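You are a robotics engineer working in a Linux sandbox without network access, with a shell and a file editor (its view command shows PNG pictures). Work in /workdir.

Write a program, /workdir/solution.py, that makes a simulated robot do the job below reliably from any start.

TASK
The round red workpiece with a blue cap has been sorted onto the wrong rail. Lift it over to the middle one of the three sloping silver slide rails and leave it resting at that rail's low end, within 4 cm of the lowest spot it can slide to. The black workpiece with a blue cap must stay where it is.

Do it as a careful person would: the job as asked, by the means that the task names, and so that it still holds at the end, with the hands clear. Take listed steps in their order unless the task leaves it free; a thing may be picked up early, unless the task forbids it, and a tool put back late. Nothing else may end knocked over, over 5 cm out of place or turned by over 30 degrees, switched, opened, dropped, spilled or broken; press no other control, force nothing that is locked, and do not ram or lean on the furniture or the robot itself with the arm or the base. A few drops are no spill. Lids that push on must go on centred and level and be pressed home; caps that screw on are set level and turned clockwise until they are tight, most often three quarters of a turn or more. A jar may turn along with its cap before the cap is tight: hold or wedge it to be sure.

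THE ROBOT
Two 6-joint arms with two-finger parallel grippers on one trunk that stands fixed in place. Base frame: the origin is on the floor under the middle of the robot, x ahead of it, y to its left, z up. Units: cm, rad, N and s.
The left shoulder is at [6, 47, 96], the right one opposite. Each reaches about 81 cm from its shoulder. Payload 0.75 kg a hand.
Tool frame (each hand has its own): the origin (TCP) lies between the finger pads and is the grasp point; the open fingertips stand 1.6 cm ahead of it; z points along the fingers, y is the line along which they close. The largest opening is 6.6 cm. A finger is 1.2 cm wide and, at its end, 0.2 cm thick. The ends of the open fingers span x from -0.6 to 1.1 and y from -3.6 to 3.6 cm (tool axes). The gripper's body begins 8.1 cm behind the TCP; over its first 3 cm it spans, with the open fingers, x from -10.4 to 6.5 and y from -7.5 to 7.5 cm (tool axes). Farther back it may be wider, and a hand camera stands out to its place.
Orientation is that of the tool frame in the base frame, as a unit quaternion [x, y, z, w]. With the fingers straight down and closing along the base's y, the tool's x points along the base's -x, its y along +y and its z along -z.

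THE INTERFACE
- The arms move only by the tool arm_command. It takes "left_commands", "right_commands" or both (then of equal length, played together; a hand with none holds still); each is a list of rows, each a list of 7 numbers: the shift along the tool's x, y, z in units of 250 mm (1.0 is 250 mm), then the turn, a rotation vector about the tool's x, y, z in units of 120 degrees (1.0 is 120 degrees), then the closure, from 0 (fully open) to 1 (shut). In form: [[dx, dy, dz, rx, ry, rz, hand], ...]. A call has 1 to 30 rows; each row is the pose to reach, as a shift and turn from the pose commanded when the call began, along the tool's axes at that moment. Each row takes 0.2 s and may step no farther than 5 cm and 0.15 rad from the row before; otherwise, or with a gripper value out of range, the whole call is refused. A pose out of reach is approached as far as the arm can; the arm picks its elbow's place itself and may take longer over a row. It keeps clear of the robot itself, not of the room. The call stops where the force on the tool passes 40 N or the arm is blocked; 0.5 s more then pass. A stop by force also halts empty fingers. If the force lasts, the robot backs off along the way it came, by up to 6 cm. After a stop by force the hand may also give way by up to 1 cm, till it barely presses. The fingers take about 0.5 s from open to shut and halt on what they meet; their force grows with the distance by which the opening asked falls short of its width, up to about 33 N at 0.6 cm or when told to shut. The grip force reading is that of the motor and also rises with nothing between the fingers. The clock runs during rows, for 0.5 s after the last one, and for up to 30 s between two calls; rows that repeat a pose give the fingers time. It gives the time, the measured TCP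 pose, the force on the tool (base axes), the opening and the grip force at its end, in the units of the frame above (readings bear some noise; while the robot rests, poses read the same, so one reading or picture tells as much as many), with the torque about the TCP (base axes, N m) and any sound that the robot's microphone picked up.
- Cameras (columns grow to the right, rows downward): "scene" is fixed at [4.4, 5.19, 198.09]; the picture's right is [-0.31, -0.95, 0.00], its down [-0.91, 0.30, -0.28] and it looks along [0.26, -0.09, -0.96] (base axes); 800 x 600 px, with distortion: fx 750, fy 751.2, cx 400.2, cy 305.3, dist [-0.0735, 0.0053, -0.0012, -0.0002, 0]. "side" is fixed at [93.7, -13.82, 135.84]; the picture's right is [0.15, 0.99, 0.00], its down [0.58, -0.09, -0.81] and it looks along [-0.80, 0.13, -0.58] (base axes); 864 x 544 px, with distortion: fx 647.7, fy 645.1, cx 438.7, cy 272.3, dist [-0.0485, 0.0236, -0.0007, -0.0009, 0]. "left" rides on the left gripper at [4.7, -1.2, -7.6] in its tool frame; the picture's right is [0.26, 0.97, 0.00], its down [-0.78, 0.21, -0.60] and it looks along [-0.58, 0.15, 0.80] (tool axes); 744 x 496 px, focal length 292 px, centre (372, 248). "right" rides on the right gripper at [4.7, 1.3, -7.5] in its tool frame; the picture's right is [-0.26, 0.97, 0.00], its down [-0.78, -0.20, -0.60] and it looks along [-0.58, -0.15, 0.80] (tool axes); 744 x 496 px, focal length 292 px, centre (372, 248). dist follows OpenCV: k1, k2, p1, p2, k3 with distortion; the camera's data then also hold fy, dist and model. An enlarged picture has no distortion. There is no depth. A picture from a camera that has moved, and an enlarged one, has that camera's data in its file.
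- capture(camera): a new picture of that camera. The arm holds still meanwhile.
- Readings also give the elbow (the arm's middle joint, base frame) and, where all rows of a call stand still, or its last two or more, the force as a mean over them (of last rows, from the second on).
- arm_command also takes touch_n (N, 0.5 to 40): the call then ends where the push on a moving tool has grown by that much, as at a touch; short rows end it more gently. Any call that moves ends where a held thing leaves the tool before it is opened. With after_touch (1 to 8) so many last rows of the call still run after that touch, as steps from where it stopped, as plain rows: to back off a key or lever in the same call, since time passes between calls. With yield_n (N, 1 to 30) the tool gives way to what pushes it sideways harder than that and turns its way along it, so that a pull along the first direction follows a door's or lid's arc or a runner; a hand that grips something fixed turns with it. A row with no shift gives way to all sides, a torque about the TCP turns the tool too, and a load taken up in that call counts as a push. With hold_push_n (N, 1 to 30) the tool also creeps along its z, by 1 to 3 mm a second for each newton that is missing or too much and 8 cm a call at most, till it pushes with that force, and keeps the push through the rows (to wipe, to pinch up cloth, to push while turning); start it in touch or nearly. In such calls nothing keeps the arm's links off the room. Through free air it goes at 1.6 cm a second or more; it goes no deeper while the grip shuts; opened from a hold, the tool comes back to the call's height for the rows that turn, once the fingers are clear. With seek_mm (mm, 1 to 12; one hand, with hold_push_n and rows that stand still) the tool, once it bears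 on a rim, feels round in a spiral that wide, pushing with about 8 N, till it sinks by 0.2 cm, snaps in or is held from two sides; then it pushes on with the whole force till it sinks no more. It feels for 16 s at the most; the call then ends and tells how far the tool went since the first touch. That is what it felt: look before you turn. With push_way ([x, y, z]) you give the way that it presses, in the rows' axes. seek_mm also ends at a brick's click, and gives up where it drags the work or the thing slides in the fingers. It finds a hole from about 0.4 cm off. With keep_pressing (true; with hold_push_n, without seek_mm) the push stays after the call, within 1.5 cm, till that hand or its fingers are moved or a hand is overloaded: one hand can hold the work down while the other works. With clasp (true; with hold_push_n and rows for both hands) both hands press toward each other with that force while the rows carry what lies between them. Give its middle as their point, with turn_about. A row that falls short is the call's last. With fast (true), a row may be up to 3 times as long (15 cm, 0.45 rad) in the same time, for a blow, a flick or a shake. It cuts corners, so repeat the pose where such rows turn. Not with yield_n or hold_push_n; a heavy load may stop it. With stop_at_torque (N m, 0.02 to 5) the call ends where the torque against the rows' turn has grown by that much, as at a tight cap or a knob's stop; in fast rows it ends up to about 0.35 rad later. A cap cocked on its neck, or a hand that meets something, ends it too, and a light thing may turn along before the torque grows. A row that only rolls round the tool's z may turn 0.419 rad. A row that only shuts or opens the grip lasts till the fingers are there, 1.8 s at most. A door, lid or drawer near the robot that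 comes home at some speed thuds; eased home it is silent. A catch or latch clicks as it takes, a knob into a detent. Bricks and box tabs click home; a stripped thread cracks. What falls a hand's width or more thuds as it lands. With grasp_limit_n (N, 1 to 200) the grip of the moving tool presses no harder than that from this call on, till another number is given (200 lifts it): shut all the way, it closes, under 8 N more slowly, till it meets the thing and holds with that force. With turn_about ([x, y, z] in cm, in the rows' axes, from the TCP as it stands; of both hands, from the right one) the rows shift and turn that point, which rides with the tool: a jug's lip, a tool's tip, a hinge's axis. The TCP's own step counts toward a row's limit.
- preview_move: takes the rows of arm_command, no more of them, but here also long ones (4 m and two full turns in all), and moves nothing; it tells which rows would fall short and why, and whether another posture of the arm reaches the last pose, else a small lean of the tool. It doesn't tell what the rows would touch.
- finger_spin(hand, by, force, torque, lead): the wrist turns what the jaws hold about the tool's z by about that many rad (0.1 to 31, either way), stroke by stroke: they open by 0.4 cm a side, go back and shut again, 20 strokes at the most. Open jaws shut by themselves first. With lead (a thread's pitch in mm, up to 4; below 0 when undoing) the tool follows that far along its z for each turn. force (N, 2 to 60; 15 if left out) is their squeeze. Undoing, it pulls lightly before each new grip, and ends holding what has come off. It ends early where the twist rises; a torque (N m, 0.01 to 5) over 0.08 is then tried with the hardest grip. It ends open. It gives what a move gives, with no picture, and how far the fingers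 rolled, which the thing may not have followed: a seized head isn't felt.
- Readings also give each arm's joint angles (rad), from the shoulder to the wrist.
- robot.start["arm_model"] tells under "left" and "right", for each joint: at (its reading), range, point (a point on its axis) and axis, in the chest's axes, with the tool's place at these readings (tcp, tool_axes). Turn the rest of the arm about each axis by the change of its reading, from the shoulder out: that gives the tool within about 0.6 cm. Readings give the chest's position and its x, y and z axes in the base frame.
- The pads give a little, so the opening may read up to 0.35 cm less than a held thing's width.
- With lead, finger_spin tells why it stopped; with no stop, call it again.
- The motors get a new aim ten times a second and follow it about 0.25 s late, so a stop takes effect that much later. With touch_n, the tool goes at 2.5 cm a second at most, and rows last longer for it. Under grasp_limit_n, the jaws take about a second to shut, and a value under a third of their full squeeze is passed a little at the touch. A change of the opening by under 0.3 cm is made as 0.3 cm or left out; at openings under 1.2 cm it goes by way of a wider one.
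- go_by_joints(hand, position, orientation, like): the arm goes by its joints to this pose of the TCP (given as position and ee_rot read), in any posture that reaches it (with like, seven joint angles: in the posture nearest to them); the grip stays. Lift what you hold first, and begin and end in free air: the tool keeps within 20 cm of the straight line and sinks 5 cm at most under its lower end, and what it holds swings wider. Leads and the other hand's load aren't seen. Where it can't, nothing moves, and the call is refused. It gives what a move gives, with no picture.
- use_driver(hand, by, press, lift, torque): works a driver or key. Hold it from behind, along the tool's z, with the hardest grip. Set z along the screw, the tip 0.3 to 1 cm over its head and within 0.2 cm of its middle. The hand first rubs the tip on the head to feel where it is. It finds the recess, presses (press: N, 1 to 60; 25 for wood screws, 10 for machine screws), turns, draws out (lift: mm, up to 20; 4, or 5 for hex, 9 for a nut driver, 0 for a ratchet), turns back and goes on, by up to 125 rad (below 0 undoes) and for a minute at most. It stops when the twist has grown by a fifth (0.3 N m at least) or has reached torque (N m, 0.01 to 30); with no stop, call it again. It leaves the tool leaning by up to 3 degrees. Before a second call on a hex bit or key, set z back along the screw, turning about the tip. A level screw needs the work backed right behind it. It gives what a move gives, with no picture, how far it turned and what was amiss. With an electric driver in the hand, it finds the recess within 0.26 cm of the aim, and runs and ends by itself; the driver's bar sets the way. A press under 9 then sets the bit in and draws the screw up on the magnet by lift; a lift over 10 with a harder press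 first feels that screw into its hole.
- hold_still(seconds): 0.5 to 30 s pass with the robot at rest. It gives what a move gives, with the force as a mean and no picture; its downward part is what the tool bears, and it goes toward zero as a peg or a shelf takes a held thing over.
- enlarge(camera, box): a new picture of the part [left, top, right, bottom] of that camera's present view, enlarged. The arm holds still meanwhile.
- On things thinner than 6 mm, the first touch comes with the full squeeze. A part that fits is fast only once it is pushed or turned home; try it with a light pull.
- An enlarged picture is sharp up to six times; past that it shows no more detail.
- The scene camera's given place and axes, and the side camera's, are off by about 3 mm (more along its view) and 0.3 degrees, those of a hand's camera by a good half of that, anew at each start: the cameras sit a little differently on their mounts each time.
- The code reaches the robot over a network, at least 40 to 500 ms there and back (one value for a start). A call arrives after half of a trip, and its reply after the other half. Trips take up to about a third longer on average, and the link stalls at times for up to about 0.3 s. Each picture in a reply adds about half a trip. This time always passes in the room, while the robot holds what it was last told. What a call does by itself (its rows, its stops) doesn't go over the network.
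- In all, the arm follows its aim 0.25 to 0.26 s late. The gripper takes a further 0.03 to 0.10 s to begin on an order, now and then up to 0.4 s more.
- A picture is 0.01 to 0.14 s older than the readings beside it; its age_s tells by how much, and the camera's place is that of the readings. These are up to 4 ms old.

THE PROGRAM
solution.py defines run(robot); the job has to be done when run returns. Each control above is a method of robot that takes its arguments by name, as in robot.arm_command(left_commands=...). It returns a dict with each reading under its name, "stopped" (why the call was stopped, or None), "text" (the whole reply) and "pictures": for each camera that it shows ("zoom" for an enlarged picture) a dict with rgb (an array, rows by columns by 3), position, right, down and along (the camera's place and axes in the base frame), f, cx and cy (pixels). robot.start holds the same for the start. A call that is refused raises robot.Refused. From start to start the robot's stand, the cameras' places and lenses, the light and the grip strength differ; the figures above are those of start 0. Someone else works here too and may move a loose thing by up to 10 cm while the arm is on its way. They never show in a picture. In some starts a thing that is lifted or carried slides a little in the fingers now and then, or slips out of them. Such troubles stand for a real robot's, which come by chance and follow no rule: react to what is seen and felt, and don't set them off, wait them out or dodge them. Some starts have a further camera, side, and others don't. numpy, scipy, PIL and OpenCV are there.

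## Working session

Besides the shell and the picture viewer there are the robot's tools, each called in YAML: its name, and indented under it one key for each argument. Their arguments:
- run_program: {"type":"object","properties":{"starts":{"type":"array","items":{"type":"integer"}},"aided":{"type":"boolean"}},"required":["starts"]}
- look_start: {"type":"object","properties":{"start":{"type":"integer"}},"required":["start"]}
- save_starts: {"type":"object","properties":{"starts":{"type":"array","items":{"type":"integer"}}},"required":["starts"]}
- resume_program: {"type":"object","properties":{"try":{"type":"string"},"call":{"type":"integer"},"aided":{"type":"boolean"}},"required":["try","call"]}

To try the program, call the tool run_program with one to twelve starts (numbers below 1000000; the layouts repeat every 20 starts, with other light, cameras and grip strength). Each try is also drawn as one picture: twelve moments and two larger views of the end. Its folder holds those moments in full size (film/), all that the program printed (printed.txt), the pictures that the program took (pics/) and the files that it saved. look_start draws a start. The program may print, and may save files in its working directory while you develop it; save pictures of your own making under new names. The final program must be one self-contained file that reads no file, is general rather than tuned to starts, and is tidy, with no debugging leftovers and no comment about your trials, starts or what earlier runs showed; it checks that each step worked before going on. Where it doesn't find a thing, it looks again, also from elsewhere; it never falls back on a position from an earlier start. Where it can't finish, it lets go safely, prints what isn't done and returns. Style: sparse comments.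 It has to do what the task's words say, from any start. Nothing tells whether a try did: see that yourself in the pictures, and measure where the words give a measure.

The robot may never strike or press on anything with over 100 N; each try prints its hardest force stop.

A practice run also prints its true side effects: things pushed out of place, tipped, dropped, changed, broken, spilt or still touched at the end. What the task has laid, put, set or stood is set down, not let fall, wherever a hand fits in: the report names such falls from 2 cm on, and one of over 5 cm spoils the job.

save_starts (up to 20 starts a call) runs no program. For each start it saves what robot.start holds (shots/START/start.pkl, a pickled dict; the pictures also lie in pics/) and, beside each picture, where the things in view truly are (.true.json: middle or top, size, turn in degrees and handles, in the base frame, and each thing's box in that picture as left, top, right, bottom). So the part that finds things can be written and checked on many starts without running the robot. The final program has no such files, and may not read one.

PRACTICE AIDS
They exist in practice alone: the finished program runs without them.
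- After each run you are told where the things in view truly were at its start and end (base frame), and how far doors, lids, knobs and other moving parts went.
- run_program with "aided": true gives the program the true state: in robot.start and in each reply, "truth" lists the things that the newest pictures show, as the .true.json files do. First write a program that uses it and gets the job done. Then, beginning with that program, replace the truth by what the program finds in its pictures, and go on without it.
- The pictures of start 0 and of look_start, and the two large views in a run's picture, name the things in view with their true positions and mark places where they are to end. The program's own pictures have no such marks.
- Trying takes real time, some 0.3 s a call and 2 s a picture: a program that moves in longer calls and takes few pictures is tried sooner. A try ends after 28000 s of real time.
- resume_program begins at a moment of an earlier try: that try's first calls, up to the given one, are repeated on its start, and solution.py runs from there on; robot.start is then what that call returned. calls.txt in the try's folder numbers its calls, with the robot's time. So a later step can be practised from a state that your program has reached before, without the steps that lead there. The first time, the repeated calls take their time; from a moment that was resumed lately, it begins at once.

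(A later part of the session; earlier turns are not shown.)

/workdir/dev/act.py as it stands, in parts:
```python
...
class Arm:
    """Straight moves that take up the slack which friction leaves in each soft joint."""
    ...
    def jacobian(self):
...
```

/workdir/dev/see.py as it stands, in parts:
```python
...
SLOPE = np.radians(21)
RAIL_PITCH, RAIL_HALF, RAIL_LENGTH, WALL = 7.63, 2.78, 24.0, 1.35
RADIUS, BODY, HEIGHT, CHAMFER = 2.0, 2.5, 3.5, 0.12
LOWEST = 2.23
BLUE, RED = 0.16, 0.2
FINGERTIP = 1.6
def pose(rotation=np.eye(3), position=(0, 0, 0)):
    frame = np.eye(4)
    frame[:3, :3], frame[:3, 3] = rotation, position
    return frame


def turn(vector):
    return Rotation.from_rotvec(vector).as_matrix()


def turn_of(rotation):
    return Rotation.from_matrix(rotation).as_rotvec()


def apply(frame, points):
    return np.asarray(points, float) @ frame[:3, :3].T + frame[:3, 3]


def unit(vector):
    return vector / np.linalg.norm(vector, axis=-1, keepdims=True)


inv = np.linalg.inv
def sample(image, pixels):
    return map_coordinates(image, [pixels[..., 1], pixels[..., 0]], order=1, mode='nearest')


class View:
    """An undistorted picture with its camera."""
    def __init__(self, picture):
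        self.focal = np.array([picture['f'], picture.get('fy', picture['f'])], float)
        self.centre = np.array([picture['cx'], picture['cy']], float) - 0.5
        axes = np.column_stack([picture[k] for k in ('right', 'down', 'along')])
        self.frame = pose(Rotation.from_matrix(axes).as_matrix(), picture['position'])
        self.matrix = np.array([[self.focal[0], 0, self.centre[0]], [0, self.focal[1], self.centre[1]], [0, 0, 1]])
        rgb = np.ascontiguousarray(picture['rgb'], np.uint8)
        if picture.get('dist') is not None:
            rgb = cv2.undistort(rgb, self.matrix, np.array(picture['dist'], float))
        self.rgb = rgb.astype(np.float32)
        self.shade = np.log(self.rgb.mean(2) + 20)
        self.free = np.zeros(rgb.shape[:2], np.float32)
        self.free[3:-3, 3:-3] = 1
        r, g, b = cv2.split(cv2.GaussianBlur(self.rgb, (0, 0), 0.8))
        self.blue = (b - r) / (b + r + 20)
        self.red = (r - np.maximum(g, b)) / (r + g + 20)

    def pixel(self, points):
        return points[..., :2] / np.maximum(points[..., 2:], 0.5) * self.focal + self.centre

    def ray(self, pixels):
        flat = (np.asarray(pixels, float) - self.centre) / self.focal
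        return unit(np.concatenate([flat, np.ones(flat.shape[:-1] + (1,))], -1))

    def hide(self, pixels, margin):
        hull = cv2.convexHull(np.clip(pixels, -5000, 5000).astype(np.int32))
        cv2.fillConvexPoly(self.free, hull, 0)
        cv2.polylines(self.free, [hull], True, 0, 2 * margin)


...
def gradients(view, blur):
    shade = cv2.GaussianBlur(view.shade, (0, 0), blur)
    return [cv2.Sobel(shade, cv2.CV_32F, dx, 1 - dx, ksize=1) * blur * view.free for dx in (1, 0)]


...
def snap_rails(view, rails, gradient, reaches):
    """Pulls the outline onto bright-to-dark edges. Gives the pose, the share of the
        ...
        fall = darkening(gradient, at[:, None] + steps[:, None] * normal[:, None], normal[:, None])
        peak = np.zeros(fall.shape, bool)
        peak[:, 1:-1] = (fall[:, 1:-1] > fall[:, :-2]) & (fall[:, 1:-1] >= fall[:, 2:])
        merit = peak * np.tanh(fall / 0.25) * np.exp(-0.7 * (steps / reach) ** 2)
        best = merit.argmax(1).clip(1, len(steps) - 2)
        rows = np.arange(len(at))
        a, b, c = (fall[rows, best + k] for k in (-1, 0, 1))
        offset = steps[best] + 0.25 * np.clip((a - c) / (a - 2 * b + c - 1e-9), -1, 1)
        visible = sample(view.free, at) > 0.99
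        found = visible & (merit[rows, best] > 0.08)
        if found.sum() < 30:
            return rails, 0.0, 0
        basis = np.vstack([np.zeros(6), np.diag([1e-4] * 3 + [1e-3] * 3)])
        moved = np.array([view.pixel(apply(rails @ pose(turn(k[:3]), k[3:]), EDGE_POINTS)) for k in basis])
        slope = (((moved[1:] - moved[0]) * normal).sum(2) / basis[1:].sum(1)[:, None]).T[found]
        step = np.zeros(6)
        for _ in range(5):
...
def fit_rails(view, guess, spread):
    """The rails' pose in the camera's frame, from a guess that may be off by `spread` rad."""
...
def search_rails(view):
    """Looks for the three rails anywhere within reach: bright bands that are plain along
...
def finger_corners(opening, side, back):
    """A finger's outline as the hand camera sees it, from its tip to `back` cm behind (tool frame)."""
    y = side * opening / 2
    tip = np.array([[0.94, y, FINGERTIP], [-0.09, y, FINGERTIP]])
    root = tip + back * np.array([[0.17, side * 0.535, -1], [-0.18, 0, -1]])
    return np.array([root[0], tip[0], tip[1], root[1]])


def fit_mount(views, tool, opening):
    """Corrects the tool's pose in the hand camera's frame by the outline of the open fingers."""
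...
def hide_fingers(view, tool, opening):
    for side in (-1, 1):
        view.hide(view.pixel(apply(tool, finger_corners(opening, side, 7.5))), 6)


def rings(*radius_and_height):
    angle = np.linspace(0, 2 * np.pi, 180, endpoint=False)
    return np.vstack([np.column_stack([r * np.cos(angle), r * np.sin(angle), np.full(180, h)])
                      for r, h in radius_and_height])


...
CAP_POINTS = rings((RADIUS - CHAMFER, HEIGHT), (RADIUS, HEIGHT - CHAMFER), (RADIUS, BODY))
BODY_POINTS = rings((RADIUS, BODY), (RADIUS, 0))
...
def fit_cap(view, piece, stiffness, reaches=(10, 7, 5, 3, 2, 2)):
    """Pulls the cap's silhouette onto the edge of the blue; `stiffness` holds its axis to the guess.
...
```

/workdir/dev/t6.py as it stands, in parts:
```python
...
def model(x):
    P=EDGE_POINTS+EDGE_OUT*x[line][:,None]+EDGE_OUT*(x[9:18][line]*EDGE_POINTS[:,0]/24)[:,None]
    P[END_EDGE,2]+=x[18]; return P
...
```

View /workdir/dev/m.jpg

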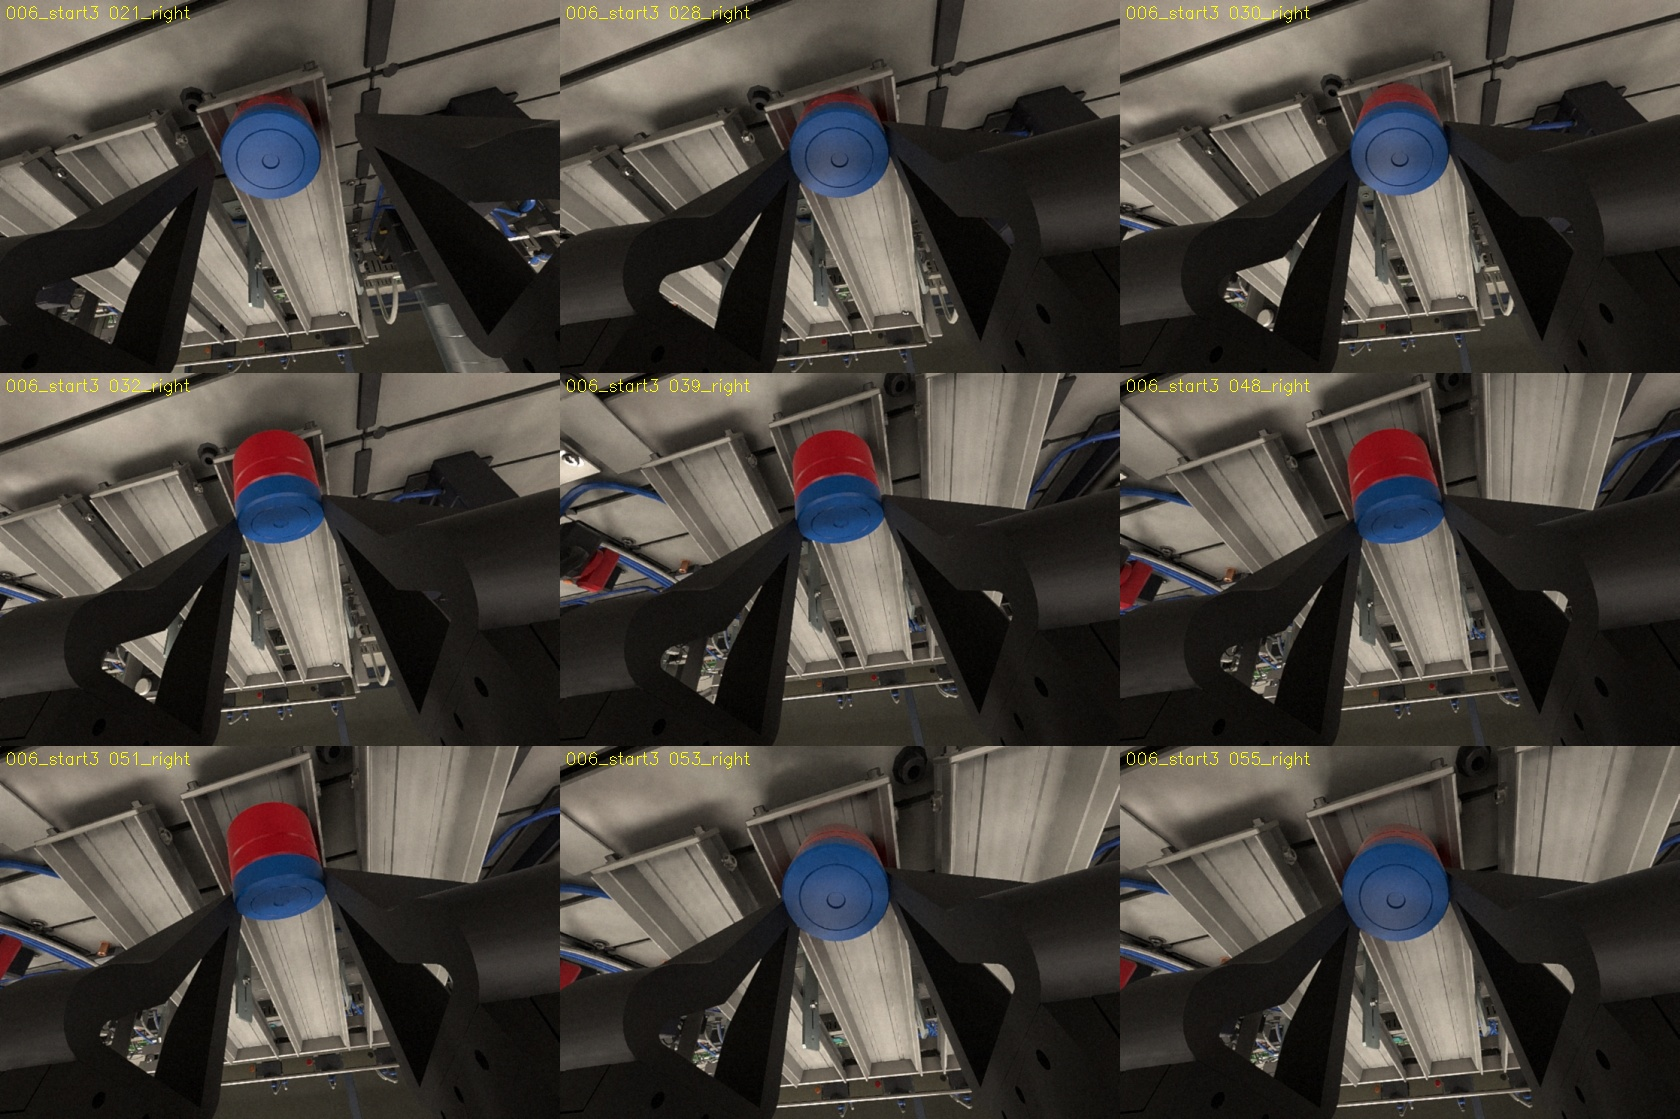

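```bash
cd /workdir; cat dev/hyst.py | head -60; cat > dev/lag.py <<'E'
import sys, pickle, copy, numpy as np
exec(open('/workdir/dev/see.py').read()); exec(open('/workdir/dev/act.py').read())
np.set_printoptions(precision=1, suppress=True, linewidth=200)
class R: pass
for d in sys.argv[1:]:
    log=pickle.load(open(d+'/log.pkl','rb')); r=R(); r.start=log[0][2]
    arm=Arm(r,'right'); cmd=arm.tool; prev=arm.angles
    print(d)
    for i,(n,kw,rep) in enumerate(log):
        if n!='arm_command' or 'right_commands' not in kw: continue
        row=np.array(kw['right_commands'][-1])
        cmd=cmd@pose(turn(row[3:6]*np.radians(120)),row[:3]*25)
        arm.reading=rep; t=arm.tool; J=arm.jacobian()
        tw=np.r_[cmd[:3,3]-t[:3,3],turn_of(cmd[:3,:3]@t[:3,:3].T)]
        lag=np.linalg.solve(J,tw); mv=arm.angles-prev; prev=arm.angles
        tau=J[:3].T@np.array(rep['right_force'])/100+J[3:].T@np.array(rep['right_wrist_torque'])
        print('%2d'%i,len(kw['right_commands']),'mv',' '.join('%5.0f'%x for x in mv*1e3),' lag',' '.join('%5.1f'%x for x in lag*1e3),' tau',' '.join('%5.2f'%x for x in tau), rep['stopped'] or '')
E
python3 dev/lag.py runs/006_start0 runs/006_start3
```

```text
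import sys; sys.path.insert(0,'dev')
from base import *
np.set_printoptions(precision=3,suppress=True,linewidth=200)
def jac(model,q):
    R=np.eye(3);t=np.zeros(3);ax=[];pt=[]
    for j in (0,1,3,4,5,6):
        a=R@model['axis'][j];p=R@model['point'][j]+t
        ax.append(a);pt.append(p)
        Q=Rot.from_rotvec(a*(q[j]-model['at'][j])).as_matrix();R=Q@R;t=Q@(t-p)+p
    tcp=R@model['tcp']+t
    return np.array([np.r_[np.cross(a,tcp-p),a] for a,p in zip(ax,pt)]).T,tcp
im=np.full((600,1800,3),255,np.uint8)
def plot(r,c,x,y,sx,sy,col):
    cv2.rectangle(im,(c*300,r*300),(c*300+299,r*300+299),(0,0,0));cv2.line(im,(c*300+150,r*300),(c*300+150,r*300+299),(200,200,200));cv2.line(im,(c*300,r*300+150),(c*300+299,r*300+150),(200,200,200))
    for a,b in zip(x,y): cv2.circle(im,(int(c*300+150+np.clip(a/sx,-1,1)*145),int(r*300+150-np.clip(b/sy,-1,1)*145)),2,col,-1)
for st in (0,1,5):
    log=pickle.load(open(f'runs/003_start{st}/log.pkl','rb')); m=log[0]['arm_model']['right']
    D=[];T=[];Q=[]
    for r in log[1:]:
        q=np.array(r['right_joint angles']);J,tcp=jac(m,q)
        R=Rot.from_quat(r['right_ee_rot']).as_matrix()
        e=np.r_[r['pc']-r['right_position'],Rot.from_matrix(r['Rc']@R.T).as_rotvec()]
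        D.append(np.linalg.solve(J,e)); T.append(J.T@np.r_[np.array(r['right_force'])/100,r['right_wrist_torque']]);Q.append(q[[0,1,3,4,5,6]])
    D,T,Q=map(np.array,(D,T,Q)); dq=np.diff(Q,axis=0)
    print(st,Q[10],(tcp+[0,0,96]-r['right_position']))
    for j in range(6):
        col={0:(255,0,0),1:(0,150,0),5:(0,0,255)}[st];plot(0,j,dq[:,j],D[1:,j],.08,.03,col);plot(1,j,D[:,j],T[:,j],.03,[8,8,8,1,1,1][j],col);print('  ',j,np.polyfit(D[:,j],T[:,j],1),np.percentile(D[:,j],[5,95]))
cv2.imwrite('dev/m.png',im)
runs/006_start0
 2 1 mv     0     0    -7     0     7     0  lag  -0.7   0.1 -15.9   1.3   8.2   1.5  tau  0.19  2.60  4.82  0.03  1.95  0.01 
 5 5 mv   309     6   108  -349  -288   335  lag   1.9   9.7  14.5  -2.9  -7.2   9.6  tau -0.68 -2.62 -2.66 -0.71 -0.41  0.01 
 7 5 mv   -76   181   110   -68  -230     7  lag  -8.8  11.1  14.9   0.2 -15.7  -2.5  tau  0.65 -2.85 -2.89 -0.34 -0.60 -0.02 
 9 5 mv    33   297  -312     3     4     8  lag  -2.9  12.3 -14.9   7.6   0.4  -4.7  tau -2.10  2.15  6.59  0.34  4.40 -0.06 
11 3 mv   -37    71    -4     4   -72    -7  lag  -4.0  10.3   6.7   3.7  -5.1   0.3  tau  0.39 -2.21 -1.34 -0.17  0.05  0.02 
13 4 mv    -5    28    21   -14   -30    18  lag  -1.3   5.9  12.5  -1.9  -8.2   1.9  tau  0.52 -3.05 -2.60 -0.31 -0.62 -0.02 
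15 3 mv     5     0    -9     2    -8    -7  lag   0.3 -40.2  -4.1   9.7  -6.2  -8.2  tau -0.70  4.59  3.08  0.30  0.73 -0.02 
17 1 mv    -3    -5    -3    14     5   -11  lag  -1.5 -40.8  -0.9  -0.6  -1.9   0.7  tau  0.20  5.13  3.55  0.72  0.50  0.01 
19 3 mv    -7    12     2   -18   -21     9  lag  -0.6   6.8   7.9  -3.2  -9.6   6.0  tau  0.12 -1.77  0.53  0.16  1.38  0.06 
21 1 mv     1     4     0     2    -4     4  lag   3.1  10.9   2.0   5.5  -5.0   2.9  tau -0.16 -1.58  0.09 -0.27  0.99 -0.09 
23 4 mv     2     1     0     2     2     1  lag   1.1   8.9   3.1   3.7  -5.6   1.5  tau -1.89  0.56  4.49  0.10  3.27  0.02 
25 4 mv     5   -36   -16    12    47   -24  lag   3.4 -35.2 -11.7   1.6   7.3  -0.0  tau -0.61  5.43  3.49  0.47  0.37 -0.02 
27 4 mv   -77  -215   363   -35  -169     9  lag  -2.5 -32.8   8.8   0.5  -3.8  -1.4  tau  1.34  0.49 -5.25 -0.27 -3.59  0.12 
29 2 mv    -3    14     4     0    14   -12  lag  -3.8   9.4   1.1   8.3   0.2  -6.6  tau  0.30 -0.35  1.24  0.26  0.67 -0.00 
31 2 mv     0     0   -18    12     0    -6  lag  -1.2 -36.2  -0.2  -0.2 -12.1  -2.2  tau -0.49  5.35  3.58  0.68  0.69  0.08 
33 1 mv     0    -5    14   -19   -16    11  lag  -1.2 -33.5  14.2   1.6 -10.0  -0.4  tau  1.14  0.42 -5.21 -0.36 -3.51  0.05 
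35 4 mv    -7    28     9    -5   -31     7  lag  -5.0   8.5   4.0   7.7   0.4  -5.5  tau  0.67 -3.37 -3.03 -0.31 -0.62  0.02 
37 2 mv    -2     2   -11    10    19    -9  lag  -4.5 -36.9  -6.0   7.8  -0.6  -6.5  tau  0.13  5.52  4.34  0.77  0.65 -0.07 
39 4 mv    -8    15    -1    -5   -21     3  lag  -2.3   7.8   4.8   0.9 -10.9  -0.2  tau  0.18 -1.24  0.87  0.05  1.27 -0.01 
41 4 mv     0     2     1    -5    -7     7  lag  -2.9   7.4   4.2   7.4  -4.5  -6.0  tau  0.17 -2.20 -1.33 -0.13  0.12  0.03 
42 4 mv    59  -154    -8    42   176   -26  lag   1.1 -31.5  -9.4   6.4   5.8  -7.8  tau -0.35  4.05  3.25  0.51  0.39  0.00 
43 5 mv   122  -144  -178    29   339   -21  lag  -1.3 -34.5  -1.9   5.2  -3.9  -7.0  tau -0.57  4.31  3.26  0.44  0.17  0.01 
45 5 mv   -85    76   158   -21  -251    28  lag  -3.1  14.7   5.2  -2.2  -4.4   7.3  tau  0.72 -3.03 -3.25 -0.33 -0.80  0.00 
runs/006_start3
 2 1 mv     0     0    -2     0     0     0  lag   0.0  -0.6   1.2   0.0  -0.5   0.0  tau -0.39  0.87  1.34 -0.19  0.37  0.02 
 5 6 mv   279    63   227  -351  -464   349  lag   9.8  16.5  -1.1  -4.2   3.1   8.1  tau  0.26 -2.68 -2.39 -0.34 -0.23 -0.01 
 7 3 mv   -48   124   107     5  -187    20  lag   2.1  14.4  -1.1   6.7   1.4  -1.0  tau  0.40 -2.53 -2.33 -0.33 -0.32 -0.06 
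 9 4 mv    29   309  -363    -3    49     8  lag  -0.9   9.1 -12.5   5.8   2.3  -3.7  tau -2.10  1.95  6.20  0.16  4.15 -0.04 
11 3 mv   -33    64    29     2   -96     0  lag  -5.6   0.2  20.5   2.3 -11.8  -1.3  tau  0.92 -3.01 -2.26 -0.22 -0.37 -0.07 
13 3 mv   -14    20    11    -2   -32     0  lag  -2.3   3.0  19.9  -3.9 -16.3   4.5  tau  0.65 -3.11 -2.64 -0.13 -0.61  0.06 
15 2 mv    -3    15     8   -16   -26    11  lag  -1.7   8.1   9.3   0.4 -12.3   4.2  tau  0.29 -2.19 -0.63  0.03  0.63  0.05 
17 2 mv     0     7   -22    12     2     0  lag  -1.8   3.7   2.7   2.0  -7.1   2.7  tau -0.64  2.37  6.72  0.65  4.18  0.01 
19 2 mv    -2    -8    33   -10   -19    -5  lag  -2.1 -35.1   8.9  -1.1  -5.1  -3.4  tau  2.34 -0.76 -6.55 -0.05 -4.67  0.07 
21 2 mv     0     0   -18     7    17     3  lag  -1.6   9.6  -4.8   1.6  -1.6   3.7  tau -1.10  2.06  6.72  0.46  4.28 -0.07 
23 4 mv     0     1    -1    -2     2     7  lag  -1.7   9.3  -4.0   3.3  -0.6  -3.4  tau -0.57  0.23  2.73  0.29  2.06  0.02 
25 4 mv     9   -31    -6     5    45   -21  lag   3.6 -41.5  -4.1   6.6   0.1  -7.5  tau -0.86  5.50  3.36  0.27  0.20 -0.02 
27 1 mv     1    -4   -17     9    16   -14  lag   3.2 -47.9   7.3   1.6  -8.9   5.1  tau -0.80  5.19  3.18  0.22  0.20 -0.02 
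29 2 mv   -19    -8   -26     9    21   -22  lag  -2.0 -41.8  -6.1  -1.1   2.6   1.9  tau  0.72  5.48  3.50  0.78  0.27  0.02 
31 4 mv   -75  -217   370   -28  -173    -4  lag  -6.8 -36.6  13.1  -3.1  -9.7  -6.2  tau  1.83  0.30 -5.52 -0.02 -3.76  0.09 
33 2 mv    -2    11     3    -7     0    -2  lag  -6.0  11.9 -12.7  -0.0   5.2  -9.3  tau -0.30  0.85  4.91  0.73  2.76  0.08 
35 3 mv    -8    31   -29    -5   -10    -1  lag  -4.4   6.4  -5.1   3.0 -11.1  -6.1  tau -0.59  1.13  5.60  0.68  3.76  0.07 
37 3 mv    -2   -14    26     1   -19    -2  lag   4.3 -36.7  11.6   1.2  -7.8   2.5  tau  0.89  0.40 -5.65 -0.36 -3.73  0.03 
39 2 mv     0     2     2     0     3     2  lag   5.8  14.6  -9.0  -0.5   5.7   5.8  tau -0.74  0.82  4.16  0.25  2.32 -0.07 
41 4 mv     2    17   -16    -5    -3    10  lag  -3.3  22.3  -0.6  -0.7 -11.4   3.3  tau -0.17 -1.93  3.80  0.43  3.61  0.02 
43 3 mv    -4    11    -4    -3    -9   -10  lag  -7.7  30.2   1.5   3.4 -12.1   3.0  tau  0.30 -4.37  3.21  0.33  3.77 -0.02 
45 5 mv    -5    29    11    10   -21    12  lag -10.5  16.3  10.6   4.5  -5.4  -3.1  tau  1.99 -4.73 -2.91 -0.02 -0.27 -0.09 
47 3 mv    -7    -3     3     2    -5   -12  lag -11.4 -25.1  10.3 -12.3 -13.4   4.7  tau  2.42  0.08 -2.65  0.34 -1.77  0.01 
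49 4 mv     0    -2     0    -2    -2     3  lag -10.1 -24.2   9.5 -13.2 -11.9   2.3  tau -0.17 -0.84 -1.84 -0.24 -0.74  0.02 
50 3 mv    44  -146     0    23   174   -16  lag   2.2 -29.7 -11.5   2.6   6.9  -7.0  tau -0.49  3.88  2.44  0.19 -0.10 -0.04 
51 5 mv   155  -185  -148     9   327    35  lag  -2.6 -29.6  -6.2   2.7  -0.4  -2.0  tau -0.31  3.77  2.65  0.50 -0.09 -0.02 
53 5 mv   -75   103   143    -7  -248     9  lag  -3.0  13.7  10.5   5.2 -11.6  -2.2  tau  0.56 -2.80 -2.72 -0.17 -0.47  0.04 
```

```bash
cd /workdir; cat > dev/lag.py <<'E'
import sys, pickle, copy, numpy as np
exec(open('/workdir/dev/see.py').read()); exec(open('/workdir/dev/act.py').read())
np.set_printoptions(precision=2, suppress=True, linewidth=200)
class R: pass
def lines(self):
    frame, out = np.eye(4), []
    for j, angle in zip(self.joints, self.angles):
        axis, point = frame[:3, :3] @ self.model['axis'][j], apply(frame, self.model['point'][j])
        rotation = turn(axis * (angle - self.model['at'][j]))
        frame = pose(rotation, point - rotation @ point) @ frame
        out.append((axis, point))
    return out, apply(frame, self.model['tcp'])
for d in sys.argv[2:]:
    log=pickle.load(open(d+'/log.pkl','rb')); r=R(); r.start=log[0][2]
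    arm=Arm(r,'right'); cmd=arm.tool; prev=arm.angles
    L=[];T=[];M=[]
    for i,(n,kw,rep) in enumerate(log):
        if n!='arm_command' or 'right_commands' not in kw: continue
        row=np.array(kw['right_commands'][-1])
        cmd=cmd@pose(turn(row[3:6]*np.radians(120)),row[:3]*25)
        arm.reading=rep; t=arm.tool; J=arm.jacobian()
        tw=np.r_[cmd[:3,3]-t[:3,3],turn_of(cmd[:3,:3]@t[:3,:3].T)]
        lag=np.linalg.solve(J,tw); mv=arm.angles-prev; prev=arm.angles
        ls,tcp=lines(arm); w=ls[4][1]
        Jw=np.array([np.cross(a,w-p) for a,p in ls[:3]])/100
        tau=np.r_[Jw@rep['right_force'], J[3:,3:].T@np.array(rep['right_wrist_torque'])]
        L.append(lag);T.append(tau);M.append(mv)
        if sys.argv[1]=='v': print('%2d'%i,len(kw['right_commands']),'mv',' '.join('%5.0f'%x for x in mv*1e3),' lag',' '.join('%5.1f'%x for x in lag*1e3),' tau',' '.join('%5.2f'%x for x in tau), rep['stopped'] or '')
    L,T,M=map(np.array,(L,T,M))
    print(d,len(L))
    for j in range(6):
        if j not in (0,1,2,4): continue
        k=np.polyfit(T[:,j],L[:,j]*1e3,1); res=L[:,j]*1e3-np.polyval(k,T[:,j])
        p,m=M[:,j]>.01,M[:,j]<-.01
        print('   j',j,'mrad/Nm %.1f off %.1f res %.1f'%(k[0],k[1],res.std()),' tau+ %.2f %.2f  tau- %.2f %.2f'%(T[p,j].mean(),T[p,j].std(),T[m,j].mean() if m.any() else 0,T[m,j].std() if m.any() else 0))
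E
python3 dev/lag.py v runs/006_start0 2>/dev/null; python3 dev/lag.py q runs/006_start3 runs/005_start2 runs/007_start1 runs/007_start3 2>/dev/null
```

```text
 2 1 mv     0     0    -7     0     7     0  lag  -0.7   0.1 -15.9   1.3   8.2   1.5  tau  0.20  0.66  2.87 -0.07 -0.39  0.01 
 5 5 mv   309     6   108  -349  -288   335  lag   1.9   9.7  14.5  -2.9  -7.2   9.6  tau -0.71 -2.19 -2.23  0.11  0.37  0.01 
 7 5 mv   -76   181   110   -68  -230     7  lag  -8.8  11.1  14.9   0.2 -15.7  -2.5  tau  0.43 -2.25 -2.29  0.06  0.35 -0.02 
 9 5 mv    33   297  -312     3     4     8  lag  -2.9  12.3 -14.9   7.6   0.4  -4.7  tau -0.48 -1.97  2.48 -0.11 -0.32 -0.06 
11 3 mv   -37    71    -4     4   -72    -7  lag  -4.0  10.3   6.7   3.7  -5.1   0.3  tau  0.44 -2.22 -1.35  0.01  0.36  0.02 
13 4 mv    -5    28    21   -14   -30    18  lag  -1.3   5.9  12.5  -1.9  -8.2   1.9  tau  0.29 -2.43 -1.98  0.08  0.37 -0.02 
15 3 mv     5     0    -9     2    -8    -7  lag   0.3 -40.2  -4.1   9.7  -6.2  -8.2  tau -0.47  3.85  2.34 -0.12  0.18 -0.02 
17 1 mv    -3    -5    -3    14     5   -11  lag  -1.5 -40.8  -0.9  -0.6  -1.9   0.7  tau  0.33  4.52  2.94 -0.06 -0.35  0.01 
19 3 mv    -7    12     2   -18   -21     9  lag  -0.6   6.8   7.9  -3.2  -9.6   6.0  tau  0.68 -3.04 -0.74  0.13  0.39  0.06 
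21 1 mv     1     4     0     2    -4     4  lag   3.1  10.9   2.0   5.5  -5.0   2.9  tau  0.15 -2.47 -0.79 -0.13  0.42 -0.09 
23 4 mv     2     1     0     2     2     1  lag   1.1   8.9   3.1   3.7  -5.6   1.5  tau -0.65 -2.43  1.49 -0.05 -0.37  0.02 
25 4 mv     5   -36   -16    12    47   -24  lag   3.4 -35.2 -11.7   1.6   7.3  -0.0  tau -0.54  4.99  3.05 -0.08 -0.34 -0.02 
27 4 mv   -77  -215   363   -35  -169     9  lag  -2.5 -32.8   8.8   0.5  -3.8  -1.4  tau  0.13  3.88 -1.86  0.11  0.36  0.12 
29 2 mv    -3    14     4     0    14   -12  lag  -3.8   9.4   1.1   8.3   0.2  -6.6  tau  0.53 -1.04  0.55 -0.04 -0.38 -0.00 
31 2 mv     0     0   -18    12     0    -6  lag  -1.2 -36.2  -0.2  -0.2 -12.1  -2.2  tau -0.22  4.56  2.78  0.13  0.30  0.08 
33 1 mv     0    -5    14   -19   -16    11  lag  -1.2 -33.5  14.2   1.6 -10.0  -0.4  tau -0.11  3.73 -1.91  0.12  0.37  0.05 
35 4 mv    -7    28     9    -5   -31     7  lag  -5.0   8.5   4.0   7.7   0.4  -5.5  tau  0.49 -2.70 -2.35  0.08  0.39  0.02 
37 2 mv    -2     2   -11    10    19    -9  lag  -4.5 -36.9  -6.0   7.8  -0.6  -6.5  tau  0.23  4.64  3.46 -0.08 -0.35 -0.07 
39 4 mv    -8    15    -1    -5   -21     3  lag  -2.3   7.8   4.8   0.9 -10.9  -0.2  tau  0.64 -2.40 -0.29 -0.07  0.39 -0.01 
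41 4 mv     0     2     1    -5    -7     7  lag  -2.9   7.4   4.2   7.4  -4.5  -6.0  tau  0.26 -2.24 -1.36  0.10  0.36  0.03 
42 4 mv    59  -154    -8    42   176   -26  lag   1.1 -31.5  -9.4   6.4   5.8  -7.8  tau -0.25  3.57  2.77 -0.05 -0.34  0.00 
43 5 mv   122  -144  -178    29   339   -21  lag  -1.3 -34.5  -1.9   5.2  -3.9  -7.0  tau -0.54  4.13  3.08 -0.09 -0.28  0.01 
45 5 mv   -85    76   158   -21  -251    28  lag  -3.1  14.7   5.2  -2.2  -4.4   7.3  tau  0.46 -2.24 -2.45  0.09  0.33  0.00 
runs/006_start0 23
   j 0 mrad/Nm -3.6 off -1.4 res 2.2  tau+ -0.49 0.16  tau- 0.36 0.13
   j 1 mrad/Nm -6.8 off -6.0 res 4.5  tau+ -2.25 0.52  tau- 4.14 0.53
   j 2 mrad/Nm -3.3 off 2.9 res 4.8  tau+ -2.12 0.22  tau- 2.97 0.33
   j 4 mrad/Nm -11.8 off -3.1 res 4.3  tau+ -0.34 0.03  tau- 0.37 0.02
runs/006_start3 27
   j 0 mrad/Nm -4.3 off -0.6 res 3.8  tau+ -0.39 0.38  tau- 0.58 0.17
   j 1 mrad/Nm -6.4 off -8.2 res 7.1  tau+ -3.26 1.74  tau- 4.17 0.55
   j 2 mrad/Nm -3.3 off 3.0 res 6.2  tau+ -2.13 0.22  tau- 2.32 0.83
   j 4 mrad/Nm -11.9 off -4.2 res 5.1  tau+ -0.40 0.03  tau- 0.41 0.04
runs/005_start2 23
   j 0 mrad/Nm -4.6 off -0.5 res 2.8  tau+ -0.32 0.24  tau- 0.29 0.27
   j 1 mrad/Nm -7.9 off -5.8 res 6.8  tau+ -2.16 0.35  tau- 4.03 0.51
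   j 2 mrad/Nm -3.3 off -0.3 res 9.0  tau+ -1.50 0.29  tau- 1.96 0.53
   j 4 mrad/Nm -13.5 off -3.6 res 5.8  tau+ -0.22 0.13  tau- 0.30 0.03
runs/007_start1 53
   j 0 mrad/Nm -3.6 off -0.5 res 2.2  tau+ -0.27 0.20  tau- 0.37 0.35
   j 1 mrad/Nm -7.5 off -4.7 res 4.9  tau+ -2.20 0.38  tau- 3.86 0.18
   j 2 mrad/Nm -4.5 off -0.0 res 8.2  tau+ -1.20 0.60  tau- 1.88 0.38
   j 4 mrad/Nm -8.9 off -2.4 res 4.6  tau+ -0.22 0.11  tau- 0.26 0.11
runs/007_start3 50
   j 0 mrad/Nm -4.4 off -0.1 res 2.6  tau+ -0.42 0.16  tau- 0.48 0.16
   j 1 mrad/Nm -6.8 off -4.3 res 5.7  tau+ -2.15 0.44  tau- 3.74 0.43
   j 2 mrad/Nm -2.9 off -2.4 res 5.3  tau+ -2.03 0.30  tau- 2.38 0.47
   j 4 mrad/Nm -5.4 off 0.4 res 4.2  tau+ -0.42 0.03  tau- 0.41 0.07
```

```bash
cd /workdir; cp dev/act.py dev/act_v1.py; cp dev/see.py dev/see_v1.py
python3 - <<'E'
s=open('/workdir/dev/see.py').read()
s=s.replace("RADIUS, BODY, HEIGHT, CHAMFER = 2.0, 2.5, 3.5, 0.12\nLOWEST = 2.23","RADIUS, BODY, HEIGHT, CHAMFER = 1.95, 2.5, 3.5, 0.12\nLOWEST = 2.15")
s=s.replace("""        self.free = np.zeros(rgb.shape[:2], np.float32)
        self.free[3:-3, 3:-3] = 1
""","""        self.free = np.zeros(rgb.shape[:2], np.uint8)
        self.free[3:-3, 3:-3] = 1
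""")
s=s.replace("""    def hide(self, pixels, margin):
        hull = cv2.convexHull(np.clip(pixels, -5000, 5000).astype(np.int32))
        cv2.fillConvexPoly(self.free, hull, 0)
        cv2.polylines(self.free, [hull], True, 0, 2 * margin)
""","""    def cover(self, points, margin=0):
        \"\"\"The mask of a convex body given by its points, `margin` px wider all round.\"\"\"
        hull = cv2.convexHull(self.pixel(points).clip(-5000, 5000).round().astype(np.int32))
        mask = cv2.fillConvexPoly(np.zeros_like(self.free), hull, 1)
        return (cv2.polylines(mask, [hull], True, 1, 2 * margin) if margin else mask) > 0

    def grey(self):
        \"\"\"1 where neither a finger nor anything blue hides the rails.\"\"\"
        blue = cv2.dilate((self.blue > BLUE).astype(np.uint8), np.ones((9, 9), np.uint8))
        return (self.free > blue).astype(np.float32)
""")
s=s.replace("""    return [cv2.Sobel(shade, cv2.CV_32F, dx, 1 - dx, ksize=1) * blur * view.free for dx in (1, 0)]""",
"""    return [cv2.Sobel(shade, cv2.CV_32F, dx, 1 - dx, ksize=1) * blur * grey for dx in (1, 0)] + [grey]""")
s=s.replace("""    shade = cv2.GaussianBlur(view.shade, (0, 0), blur)
    return [""","""    shade, grey = cv2.GaussianBlur(view.shade, (0, 0), blur), view.grey()
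    return [""")
s=s.replace("visible = sample(view.free, at) > 0.99","visible = sample(gradient[2], at) > 0.99")
s=s.replace("""        view.hide(view.pixel(apply(tool, finger_corners(opening, side, 7.5))), 6)""","""        view.free[view.cover(apply(tool, finger_corners(opening, side, 7.5)), 6)] = 0""")
open('/workdir/dev/see.py','w').write(s)
E
cat > dev/act.py <<'E'


def find_caps(view, axes):
    """Poses (camera frame) of all things with a round blue cap that stand along one of `axes`."""
    mask = cv2.morphologyEx((view.blue > BLUE).astype(np.uint8), cv2.MORPH_OPEN, np.ones((7, 7), np.uint8))
    found = []
    for contour in cv2.findContours(mask, cv2.RETR_EXTERNAL, cv2.CHAIN_APPROX_NONE)[0]:
        if cv2.contourArea(contour) < 400:
            continue
        rays = view.ray(contour[:, 0])
        middle = unit(rays.mean(0))
        distance = RADIUS / np.tan(np.percentile(np.arccos((rays @ middle).clip(-1, 1)), 80))
        guesses = [pose(axis, middle * distance - (HEIGHT - 0.4) * axis[:, 2]) for axis in axes]
        piece, share = max((fit_cap(view, guess, 1e6) for guess in guesses), key=lambda fit: fit[1])
        if share > 0.5:
            found.append(piece)
    return found


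def red_share(view, piece):
    """How much of the body's band just under the cap is red; None where too little of it shows."""
    band = view.cover(apply(piece, rings((RADIUS, BODY), (RADIUS, WALL))))
    shown = band & ~view.cover(apply(piece, CAP_POINTS), 1) & (view.free > 0)
    return float((view.red[shown] > RED).mean()) if shown.sum() >= 15 else None


class Unfinished(Exception):
    pass


class Arm:
    """Straight moves that first take up the slack which friction leaves in the three big joints."""
    GIVE = np.array([4.0, 7.0, 3.6]) * 1e-3  # rad per N m

    def __init__(self, robot, hand):
        self.robot, self.hand, self.reading = robot, hand, robot.start
        self.model = robot.start['arm_model'][hand]
        self.joints = [j for j, axis in enumerate(self.model['axis']) if np.any(axis)]
        self.friction = np.array([[0.4, 4.0, 2.4], [-0.4, -2.2, -1.9]])  # N m, turning back and forth
        self.closure = 0.0

    @property
    def tool(self):
        return pose(Rotation.from_quat(self.reading[self.hand + '_ee_rot']).as_matrix(),
                    self.reading[self.hand + '_position'])

    @property
    def angles(self):
        return np.array(self.reading[self.hand + '_joint angles'])[self.joints]

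    @property
    def opening(self):
        return self.reading[self.hand + '_gripper_width']

    def state(self):
        """The Jacobian and the torques on the three big joints."""
        frame, axes, points = np.eye(4), np.zeros((6, 3)), np.zeros((6, 3))
        for k, (j, angle) in enumerate(zip(self.joints, self.angles)):
            axes[k], points[k] = frame[:3, :3] @ self.model['axis'][j], apply(frame, self.model['point'][j])
            rotation = turn(axes[k] * (angle - self.model['at'][j]))
            frame = pose(rotation, points[k] - rotation @ points[k]) @ frame
        jacobian = np.hstack([np.cross(axes, apply(frame, self.model['tcp']) - points), axes]).T
        return jacobian, np.cross(axes[:3], points[4] - points[:3]) @ self.reading[self.hand + '_force'] / 100

    def send(self, twists):
        rows = [[*map(float, t[:3] / 25), *map(float, t[3:] / np.radians(120)), self.closure] for t in twists]
        self.reading = self.robot.arm_command(**{self.hand + '_commands': rows})
        if self.reading['stopped'] or self.reading.get('sound'): print('  STOP', self.reading['stopped'], self.reading.get('sound'))
        return not self.reading['stopped']

    def move(self, goal, pace=3.0):
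        """Goes to a pose, `pace` cm a row. False if the move was stopped."""
        tool, before, (jacobian, load) = self.tool, self.angles[:3], self.state()
        twist = np.r_[goal[:3, 3] - tool[:3, 3], turn_of(goal[:3, :3] @ tool[:3, :3].T)]
        wanted = np.linalg.lstsq(jacobian, twist, rcond=1e-5)[0][:3]
        slack = (load - self.friction[(wanted > 0).astype(int), range(3)]) * np.sign(wanted)
        taken = (np.abs(wanted) > 0.002) & (slack > 0.2 * (self.friction[0] - self.friction[1]))
        lead = jacobian[:, :3] @ (taken * np.sign(wanted) * np.minimum(slack * self.GIVE, 0.055))
        count = int(np.ceil(max(np.linalg.norm(twist[:3]) / pace, np.linalg.norm(twist[3:]) / 0.1, 1)))
        shares = np.arange(0 if np.linalg.norm(lead[:3]) > 0.5 else 1, min(count, 28) + 2).clip(0, count) / count
        axes = turn(jacobian[3:, :3] @ (-load * self.GIVE)) @ tool[:3, :3]
        if not self.send([((lead + share * twist).reshape(2, 3) @ axes).ravel() for share in shares]):
            return False
        moved, load = self.angles[:3] - before, self.state()[1]
        for j in np.flatnonzero(np.abs(moved) > 0.05):
            self.friction[int(moved[j] > 0), j] += 0.4 * (load[j] - self.friction[int(moved[j] > 0), j])
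        print('    mv', wanted * 1000, moved * 1000, taken * 1, load, self.reading[self.hand + '_force'])
        return shares[-1] == 1 or self.move(goal, pace)

    def grip(self, closure):
        self.closure = closure
        self.send([np.zeros(6)] * 2)


# Tool axes in the rail frame: fingers square to the rails' floor, closing across the rails.
SQUARE = np.diag([-1.0, 1.0, -1.0])
GRIP_HEIGHT = WALL + 0.22 + FINGERTIP
PAD_MIDDLE = 0.3
CARRY_HEIGHT = WALL + 1.5
SET_DOWN = 1.2  # gap to the end plate, which the workpiece closes by sliding


class Job:
    def __init__(self, robot):
        self.robot = robot
        self.arms = {hand: Arm(robot, hand) for hand in ('left', 'right')}
        self.arm = self.rails = self.in_camera = self.camera = self.view = self.held = None
        self.open_views = []
        self.grip_height = GRIP_HEIGHT
        self.regrips = 2

    def picture(self, camera):
        return View(self.robot.capture(camera=camera)['pictures'][camera])

    def travel(self, goal, arm=None):
        if not (arm or self.arm).move(goal):
            raise Unfinished('the arm met something on its way')

    def park(self, arm):
        shoulder = np.array(arm.model['point'][1]) + self.robot.start['chest position']
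        self.travel(pose(SQUARE, shoulder * [1, 0.55, 1] + [20, 0, 14]), arm)

    def prepare(self):
        """Finds the rails with the fixed cameras, chooses the nearer arm and parks the other."""
        for arm in self.arms.values():
            rise = self.robot.start['chest position'][2] + 12 - arm.tool[2, 3]
            if rise > 1:
                self.travel(pose(position=[0, 0, rise]) @ arm.tool, arm)
        cameras = [name for name in ('scene', 'side') if name in self.robot.start['pictures']]
        for attempt in range(2):
            for camera in cameras:
                score, self.rails = search_rails(self.picture(camera))
                print('rails', camera, round(score, 2), self.rails[:3, 3])
                if score > 1.15:
                    near, far = ('left', 'right') if self.rails[1, 3] > 0 else ('right', 'left')
                    self.arm = self.arms[near]
                    self.park(self.arms[far])
                    return
            for arm in self.arms.values():
                self.park(arm)
        raise Unfinished('the slide rails were not found')

    def look(self, spread=0.0):
        """Takes a hand picture and updates where the rails lie as the arm reads it."""
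        arm = self.arm
        self.view = view = self.picture(arm.hand)
        if arm.opening > 6.4 and len(self.open_views) < 4:
            self.open_views.append(copy.deepcopy(view))
            start = self.robot.start
            nominal = inv(View(start['pictures'][arm.hand]).frame) @ Arm(self.robot, arm.hand).tool
            self.in_camera = fit_mount(self.open_views, nominal, arm.opening)
        hide_fingers(view, self.in_camera, arm.opening)
        self.camera = arm.tool @ inv(self.in_camera)
        guess = inv(self.camera) @ self.rails
        if spread:
            rails, share, ends = fit_rails(view, guess, spread)
        else:
            rails, share, ends = snap_rails(view, guess, gradients(view, 1.0), (6, 4, 3, 3, 2, 2))
        change = inv(guess) @ rails
        print('  look share %.2f ends %d' % (share, ends), 'change', change[:3, 3], np.degrees(turn_of(change[:3, :3])),
              'tool', (inv(rails) @ self.in_camera)[:3, 3], np.degrees(turn_of((inv(rails) @ self.in_camera)[:3, :3] @ SQUARE)))
        sound = share > 0.5 and np.linalg.norm(change[:3, 3]) < 0.8 + 40 * spread
        if sound:
            self.rails = self.camera @ rails
        else: print('  LOOK REJECTED')
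        return sound

    @property
    def tool(self):
        return inv(self.rails) @ self.arm.tool

    def find_piece(self):
        """The red workpiece's pose in the rail frame, if the last picture shows it."""
        to_rails = inv(self.rails) @ self.camera
        axes = [to_rails[:3, :3].T @ turn([0, lean, 0]) for lean in (0, SLOPE)]
        for cap in find_caps(self.view, axes):
            piece, red = to_rails @ cap, red_share(self.view, cap)
            if np.linalg.norm(piece[:3, 3]) < 30: print('  cap', piece[:3, 3], piece[:3, 2], red)
            if red is not None and red > 0.2 and np.linalg.norm(piece[:3, 3]) < 30:
                return piece
        return None

    def find_rails(self):
        for y in (0, 5, -5):
            self.travel(self.rails @ pose(SQUARE, [LOWEST, y, 24]))
            if self.look(0.17):
                return
        raise Unfinished('the hand camera did not find the slide rails')

    def survey(self):
        """Looks from one place after another until the red workpiece shows."""
        for x, y in ((0, 0), (-3, 7), (-6, -3), (8, 4), (-6, 12)):
            self.travel(self.rails @ pose(SQUARE, [x, y, 15]))
            self.look(0.036)
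            piece = self.find_piece()
            if piece is not None:
                return piece
        raise Unfinished('the red workpiece was not found')

    def withdraw(self, height):
        rise = height - self.tool[2, 3]
        if rise > 0:
            self.travel(self.arm.tool @ pose(position=[0, 0, -rise]))

    def grip_pose(self, piece):
        return pose(SQUARE, [piece[0, 3] + PAD_MIDDLE, piece[1, 3], self.grip_height])

    def pick(self, piece):
        """Comes down on the workpiece in ever shorter steps and grips it. False if that failed."""
        height = 7.0
        for _ in range(14):
            if not self.arm.move(self.rails @ self.grip_pose(piece) @ pose(position=[0, 0, -height]), 0.5 + height / 2):
                return False
            self.look(0.024 if height > 2.8 else 0)
            piece = self.find_piece()
            if piece is None:
                return False
            x, y, z = (inv(self.grip_pose(piece)) @ self.tool)[:3, 3]
            aside = max(abs(x) / 0.35, abs(y) / 0.45)
            print('pick', round(height, 2), np.array([x, y, -z]))
            if aside < 1 and abs(z) < 0.17:
                break
            if aside > 2 - 0.3 * z:
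                height = max(-z, 3.0)
            elif z > -0.17:
                height = 1.5
            else:
                height = max(-0.45 * z - 0.45, 0.0)
        else:
            return False
        self.arm.grip(1.0)
        print('grip', self.arm.opening, self.arm.reading['right_finger_force'])
        if self.arm.opening > 2 * RADIUS + 0.5:
            self.grip_height += 0.15
        self.held = inv(self.tool) @ piece
        return self.holding()

    def holding(self):
        return abs(self.arm.opening - 2 * RADIUS) < 0.5

    def inspect(self):
        """The held workpiece's pose in the rail frame; None if it has left the fingers."""
        self.look()
        pads = pose(position=[PAD_MIDDLE, 0, 1])
        guesses = [self.held] + [pose(position=[0, 0, sink]) @ pads @ pose(turn([0, swing, 0])) @ inv(pads) @ self.held
                                 for sink in (0, 0.8) for swing in (-0.4, 0, 0.4)]
        best, best_share = None, 0.5
        for guess in guesses:
            cap, share = fit_cap(self.view, self.in_camera @ guess, 300)
            if share > best_share:
                best, best_share = cap, share
            if share > 0.8:
                break
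        if best is None or not self.holding():
            print('LOST', self.arm.opening, best_share)
            return None
        self.held = inv(self.in_camera) @ best
        print('  held', self.held[:3, 3], self.held[:3, 2], round(best_share, 2), self.arm.opening)
        return self.tool @ self.held

    def carry(self):
        """Takes the held workpiece over to the middle rail and lowers it to the floor. If it
        sags in the fingers before the crossing, it is put back for a new grip."""
        lane, last = 0.0, np.inf
        for _ in range(16):
            piece = self.inspect()
            if piece is None:
                return
            points = apply(piece, BODY_POINTS)
            low, y = points[:, 2].min(), points[:, 1].mean()
            nearest = RAIL_PITCH * np.clip(round(y / RAIL_PITCH), -1, 1)
            if self.regrips and nearest != lane and abs(y - nearest) < 1 and apply(self.held, [0, 0, HEIGHT])[2] > 0.9:
                lane, self.regrips = nearest, self.regrips - 1
                print('REGRIP')
            inside = low < WALL - 0.4
            print('carry low %.2f y %.2f gap %.2f' % (low, y, points[:, 0].min()))
            if abs(y - lane) > (1.0 if inside else 0.3 + 0.35 * max(low - WALL, 0)):
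                aim = (y, CARRY_HEIGHT) if low < WALL + 0.6 else (lane, CARRY_HEIGHT)
            elif low < 0.12 or (low < 0.6 and low > last - 0.08):
                return
            elif low > WALL + 0.9:
                aim = lane, WALL + 0.4
            else:
                aim = lane, max(0.45 * low - 0.35, -0.08)
            last = low
            shift = [SET_DOWN - points[:, 0].min(), aim[0] - y, aim[1] - low]
            if not self.arm.move(self.rails @ pose(SQUARE, self.tool[:3, 3] + shift), 0.4 + aim[1] * 0.6):
                self.withdraw(self.tool[2, 3] + 1.5)

    def release(self):
        self.arm.grip(0.0)
        self.withdraw(10)

    def sort(self):
        self.prepare()
        self.find_rails()
        for _ in range(8):
            piece = self.survey()
            x, y, z = piece[:3, 3]
            if abs(x - LOWEST) < 1.5 and abs(y) < 0.9 and abs(z) < 0.7:
                self.withdraw(22)
                return
            if self.pick(piece):
                self.carry()
            self.release()
        raise Unfinished('too many attempts')


def run(robot):
    job = Job(robot)
    try:
        job.sort()
        print('Done.')
    except (Unfinished, robot.Refused) as reason:
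        print('Not done:', reason)
E
cat > dev/tail.py <<'E'


import pickle
np.set_printoptions(precision=2, suppress=True, linewidth=200)
_run = run


class _Spy:
    def __init__(self, robot):
        self.robot, self.start, self.Refused = robot, robot.start, robot.Refused
        self.log = [('start', {}, robot.start)]

    def __getattr__(self, name):
        def call(**kw):
            r = getattr(self.robot, name)(**kw)
            self.log.append((name, kw, r))
            if name == 'capture':
                print('  #%d' % (len(self.log) - 1), [(t['centre'], t['tilt']) for t in r.get('truth', []) if t['name'] == 'capped workpiece'])
            return r
        return call


def run(robot):
    import sys, io, contextlib
    spy, buf = _Spy(robot), io.StringIO()
    try:
        with contextlib.redirect_stdout(buf):
            _run(spy)
    finally:
        for name, kw, r in spy.log:
            for p in r.get('pictures', {}).values():
                p['rgb'] = cv2.imencode('.jpg', p['rgb'], [1, 97, cv2.IMWRITE_JPEG_SAMPLING_FACTOR, cv2.IMWRITE_JPEG_SAMPLING_FACTOR_444])[1]
        pickle.dump(spy.log, open('log.pkl', 'wb'))
        text = buf.getvalue()
        open('out.txt', 'w').write(text)
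        print(text.splitlines()[-1], {k: text.count(k) for k in ('STOP', 'LOST', 'REGRIP', 'REJECTED', 'grip ', 'pick ', 'carry ') if k in text})
E
cat > dev/build.sh <<'E'
#!/bin/bash
cd /workdir; (echo "import copy"; cat dev/see.py dev/act.py ${1:-dev/tail.py}) > solution.py; python3 -m py_compile solution.py && echo built
E
chmod +x dev/build.sh; dev/build.sh; df -h /workdir | tail -1; du -sh runs; python3 -c "import cv2; print(cv2.__version__, cv2.IMWRITE_JPEG_SAMPLING_FACTOR_444)"
```

```text
built
/dev/vda        252G  2.4G   79G   3% /
518M	runs
4.12.0 1118481
```

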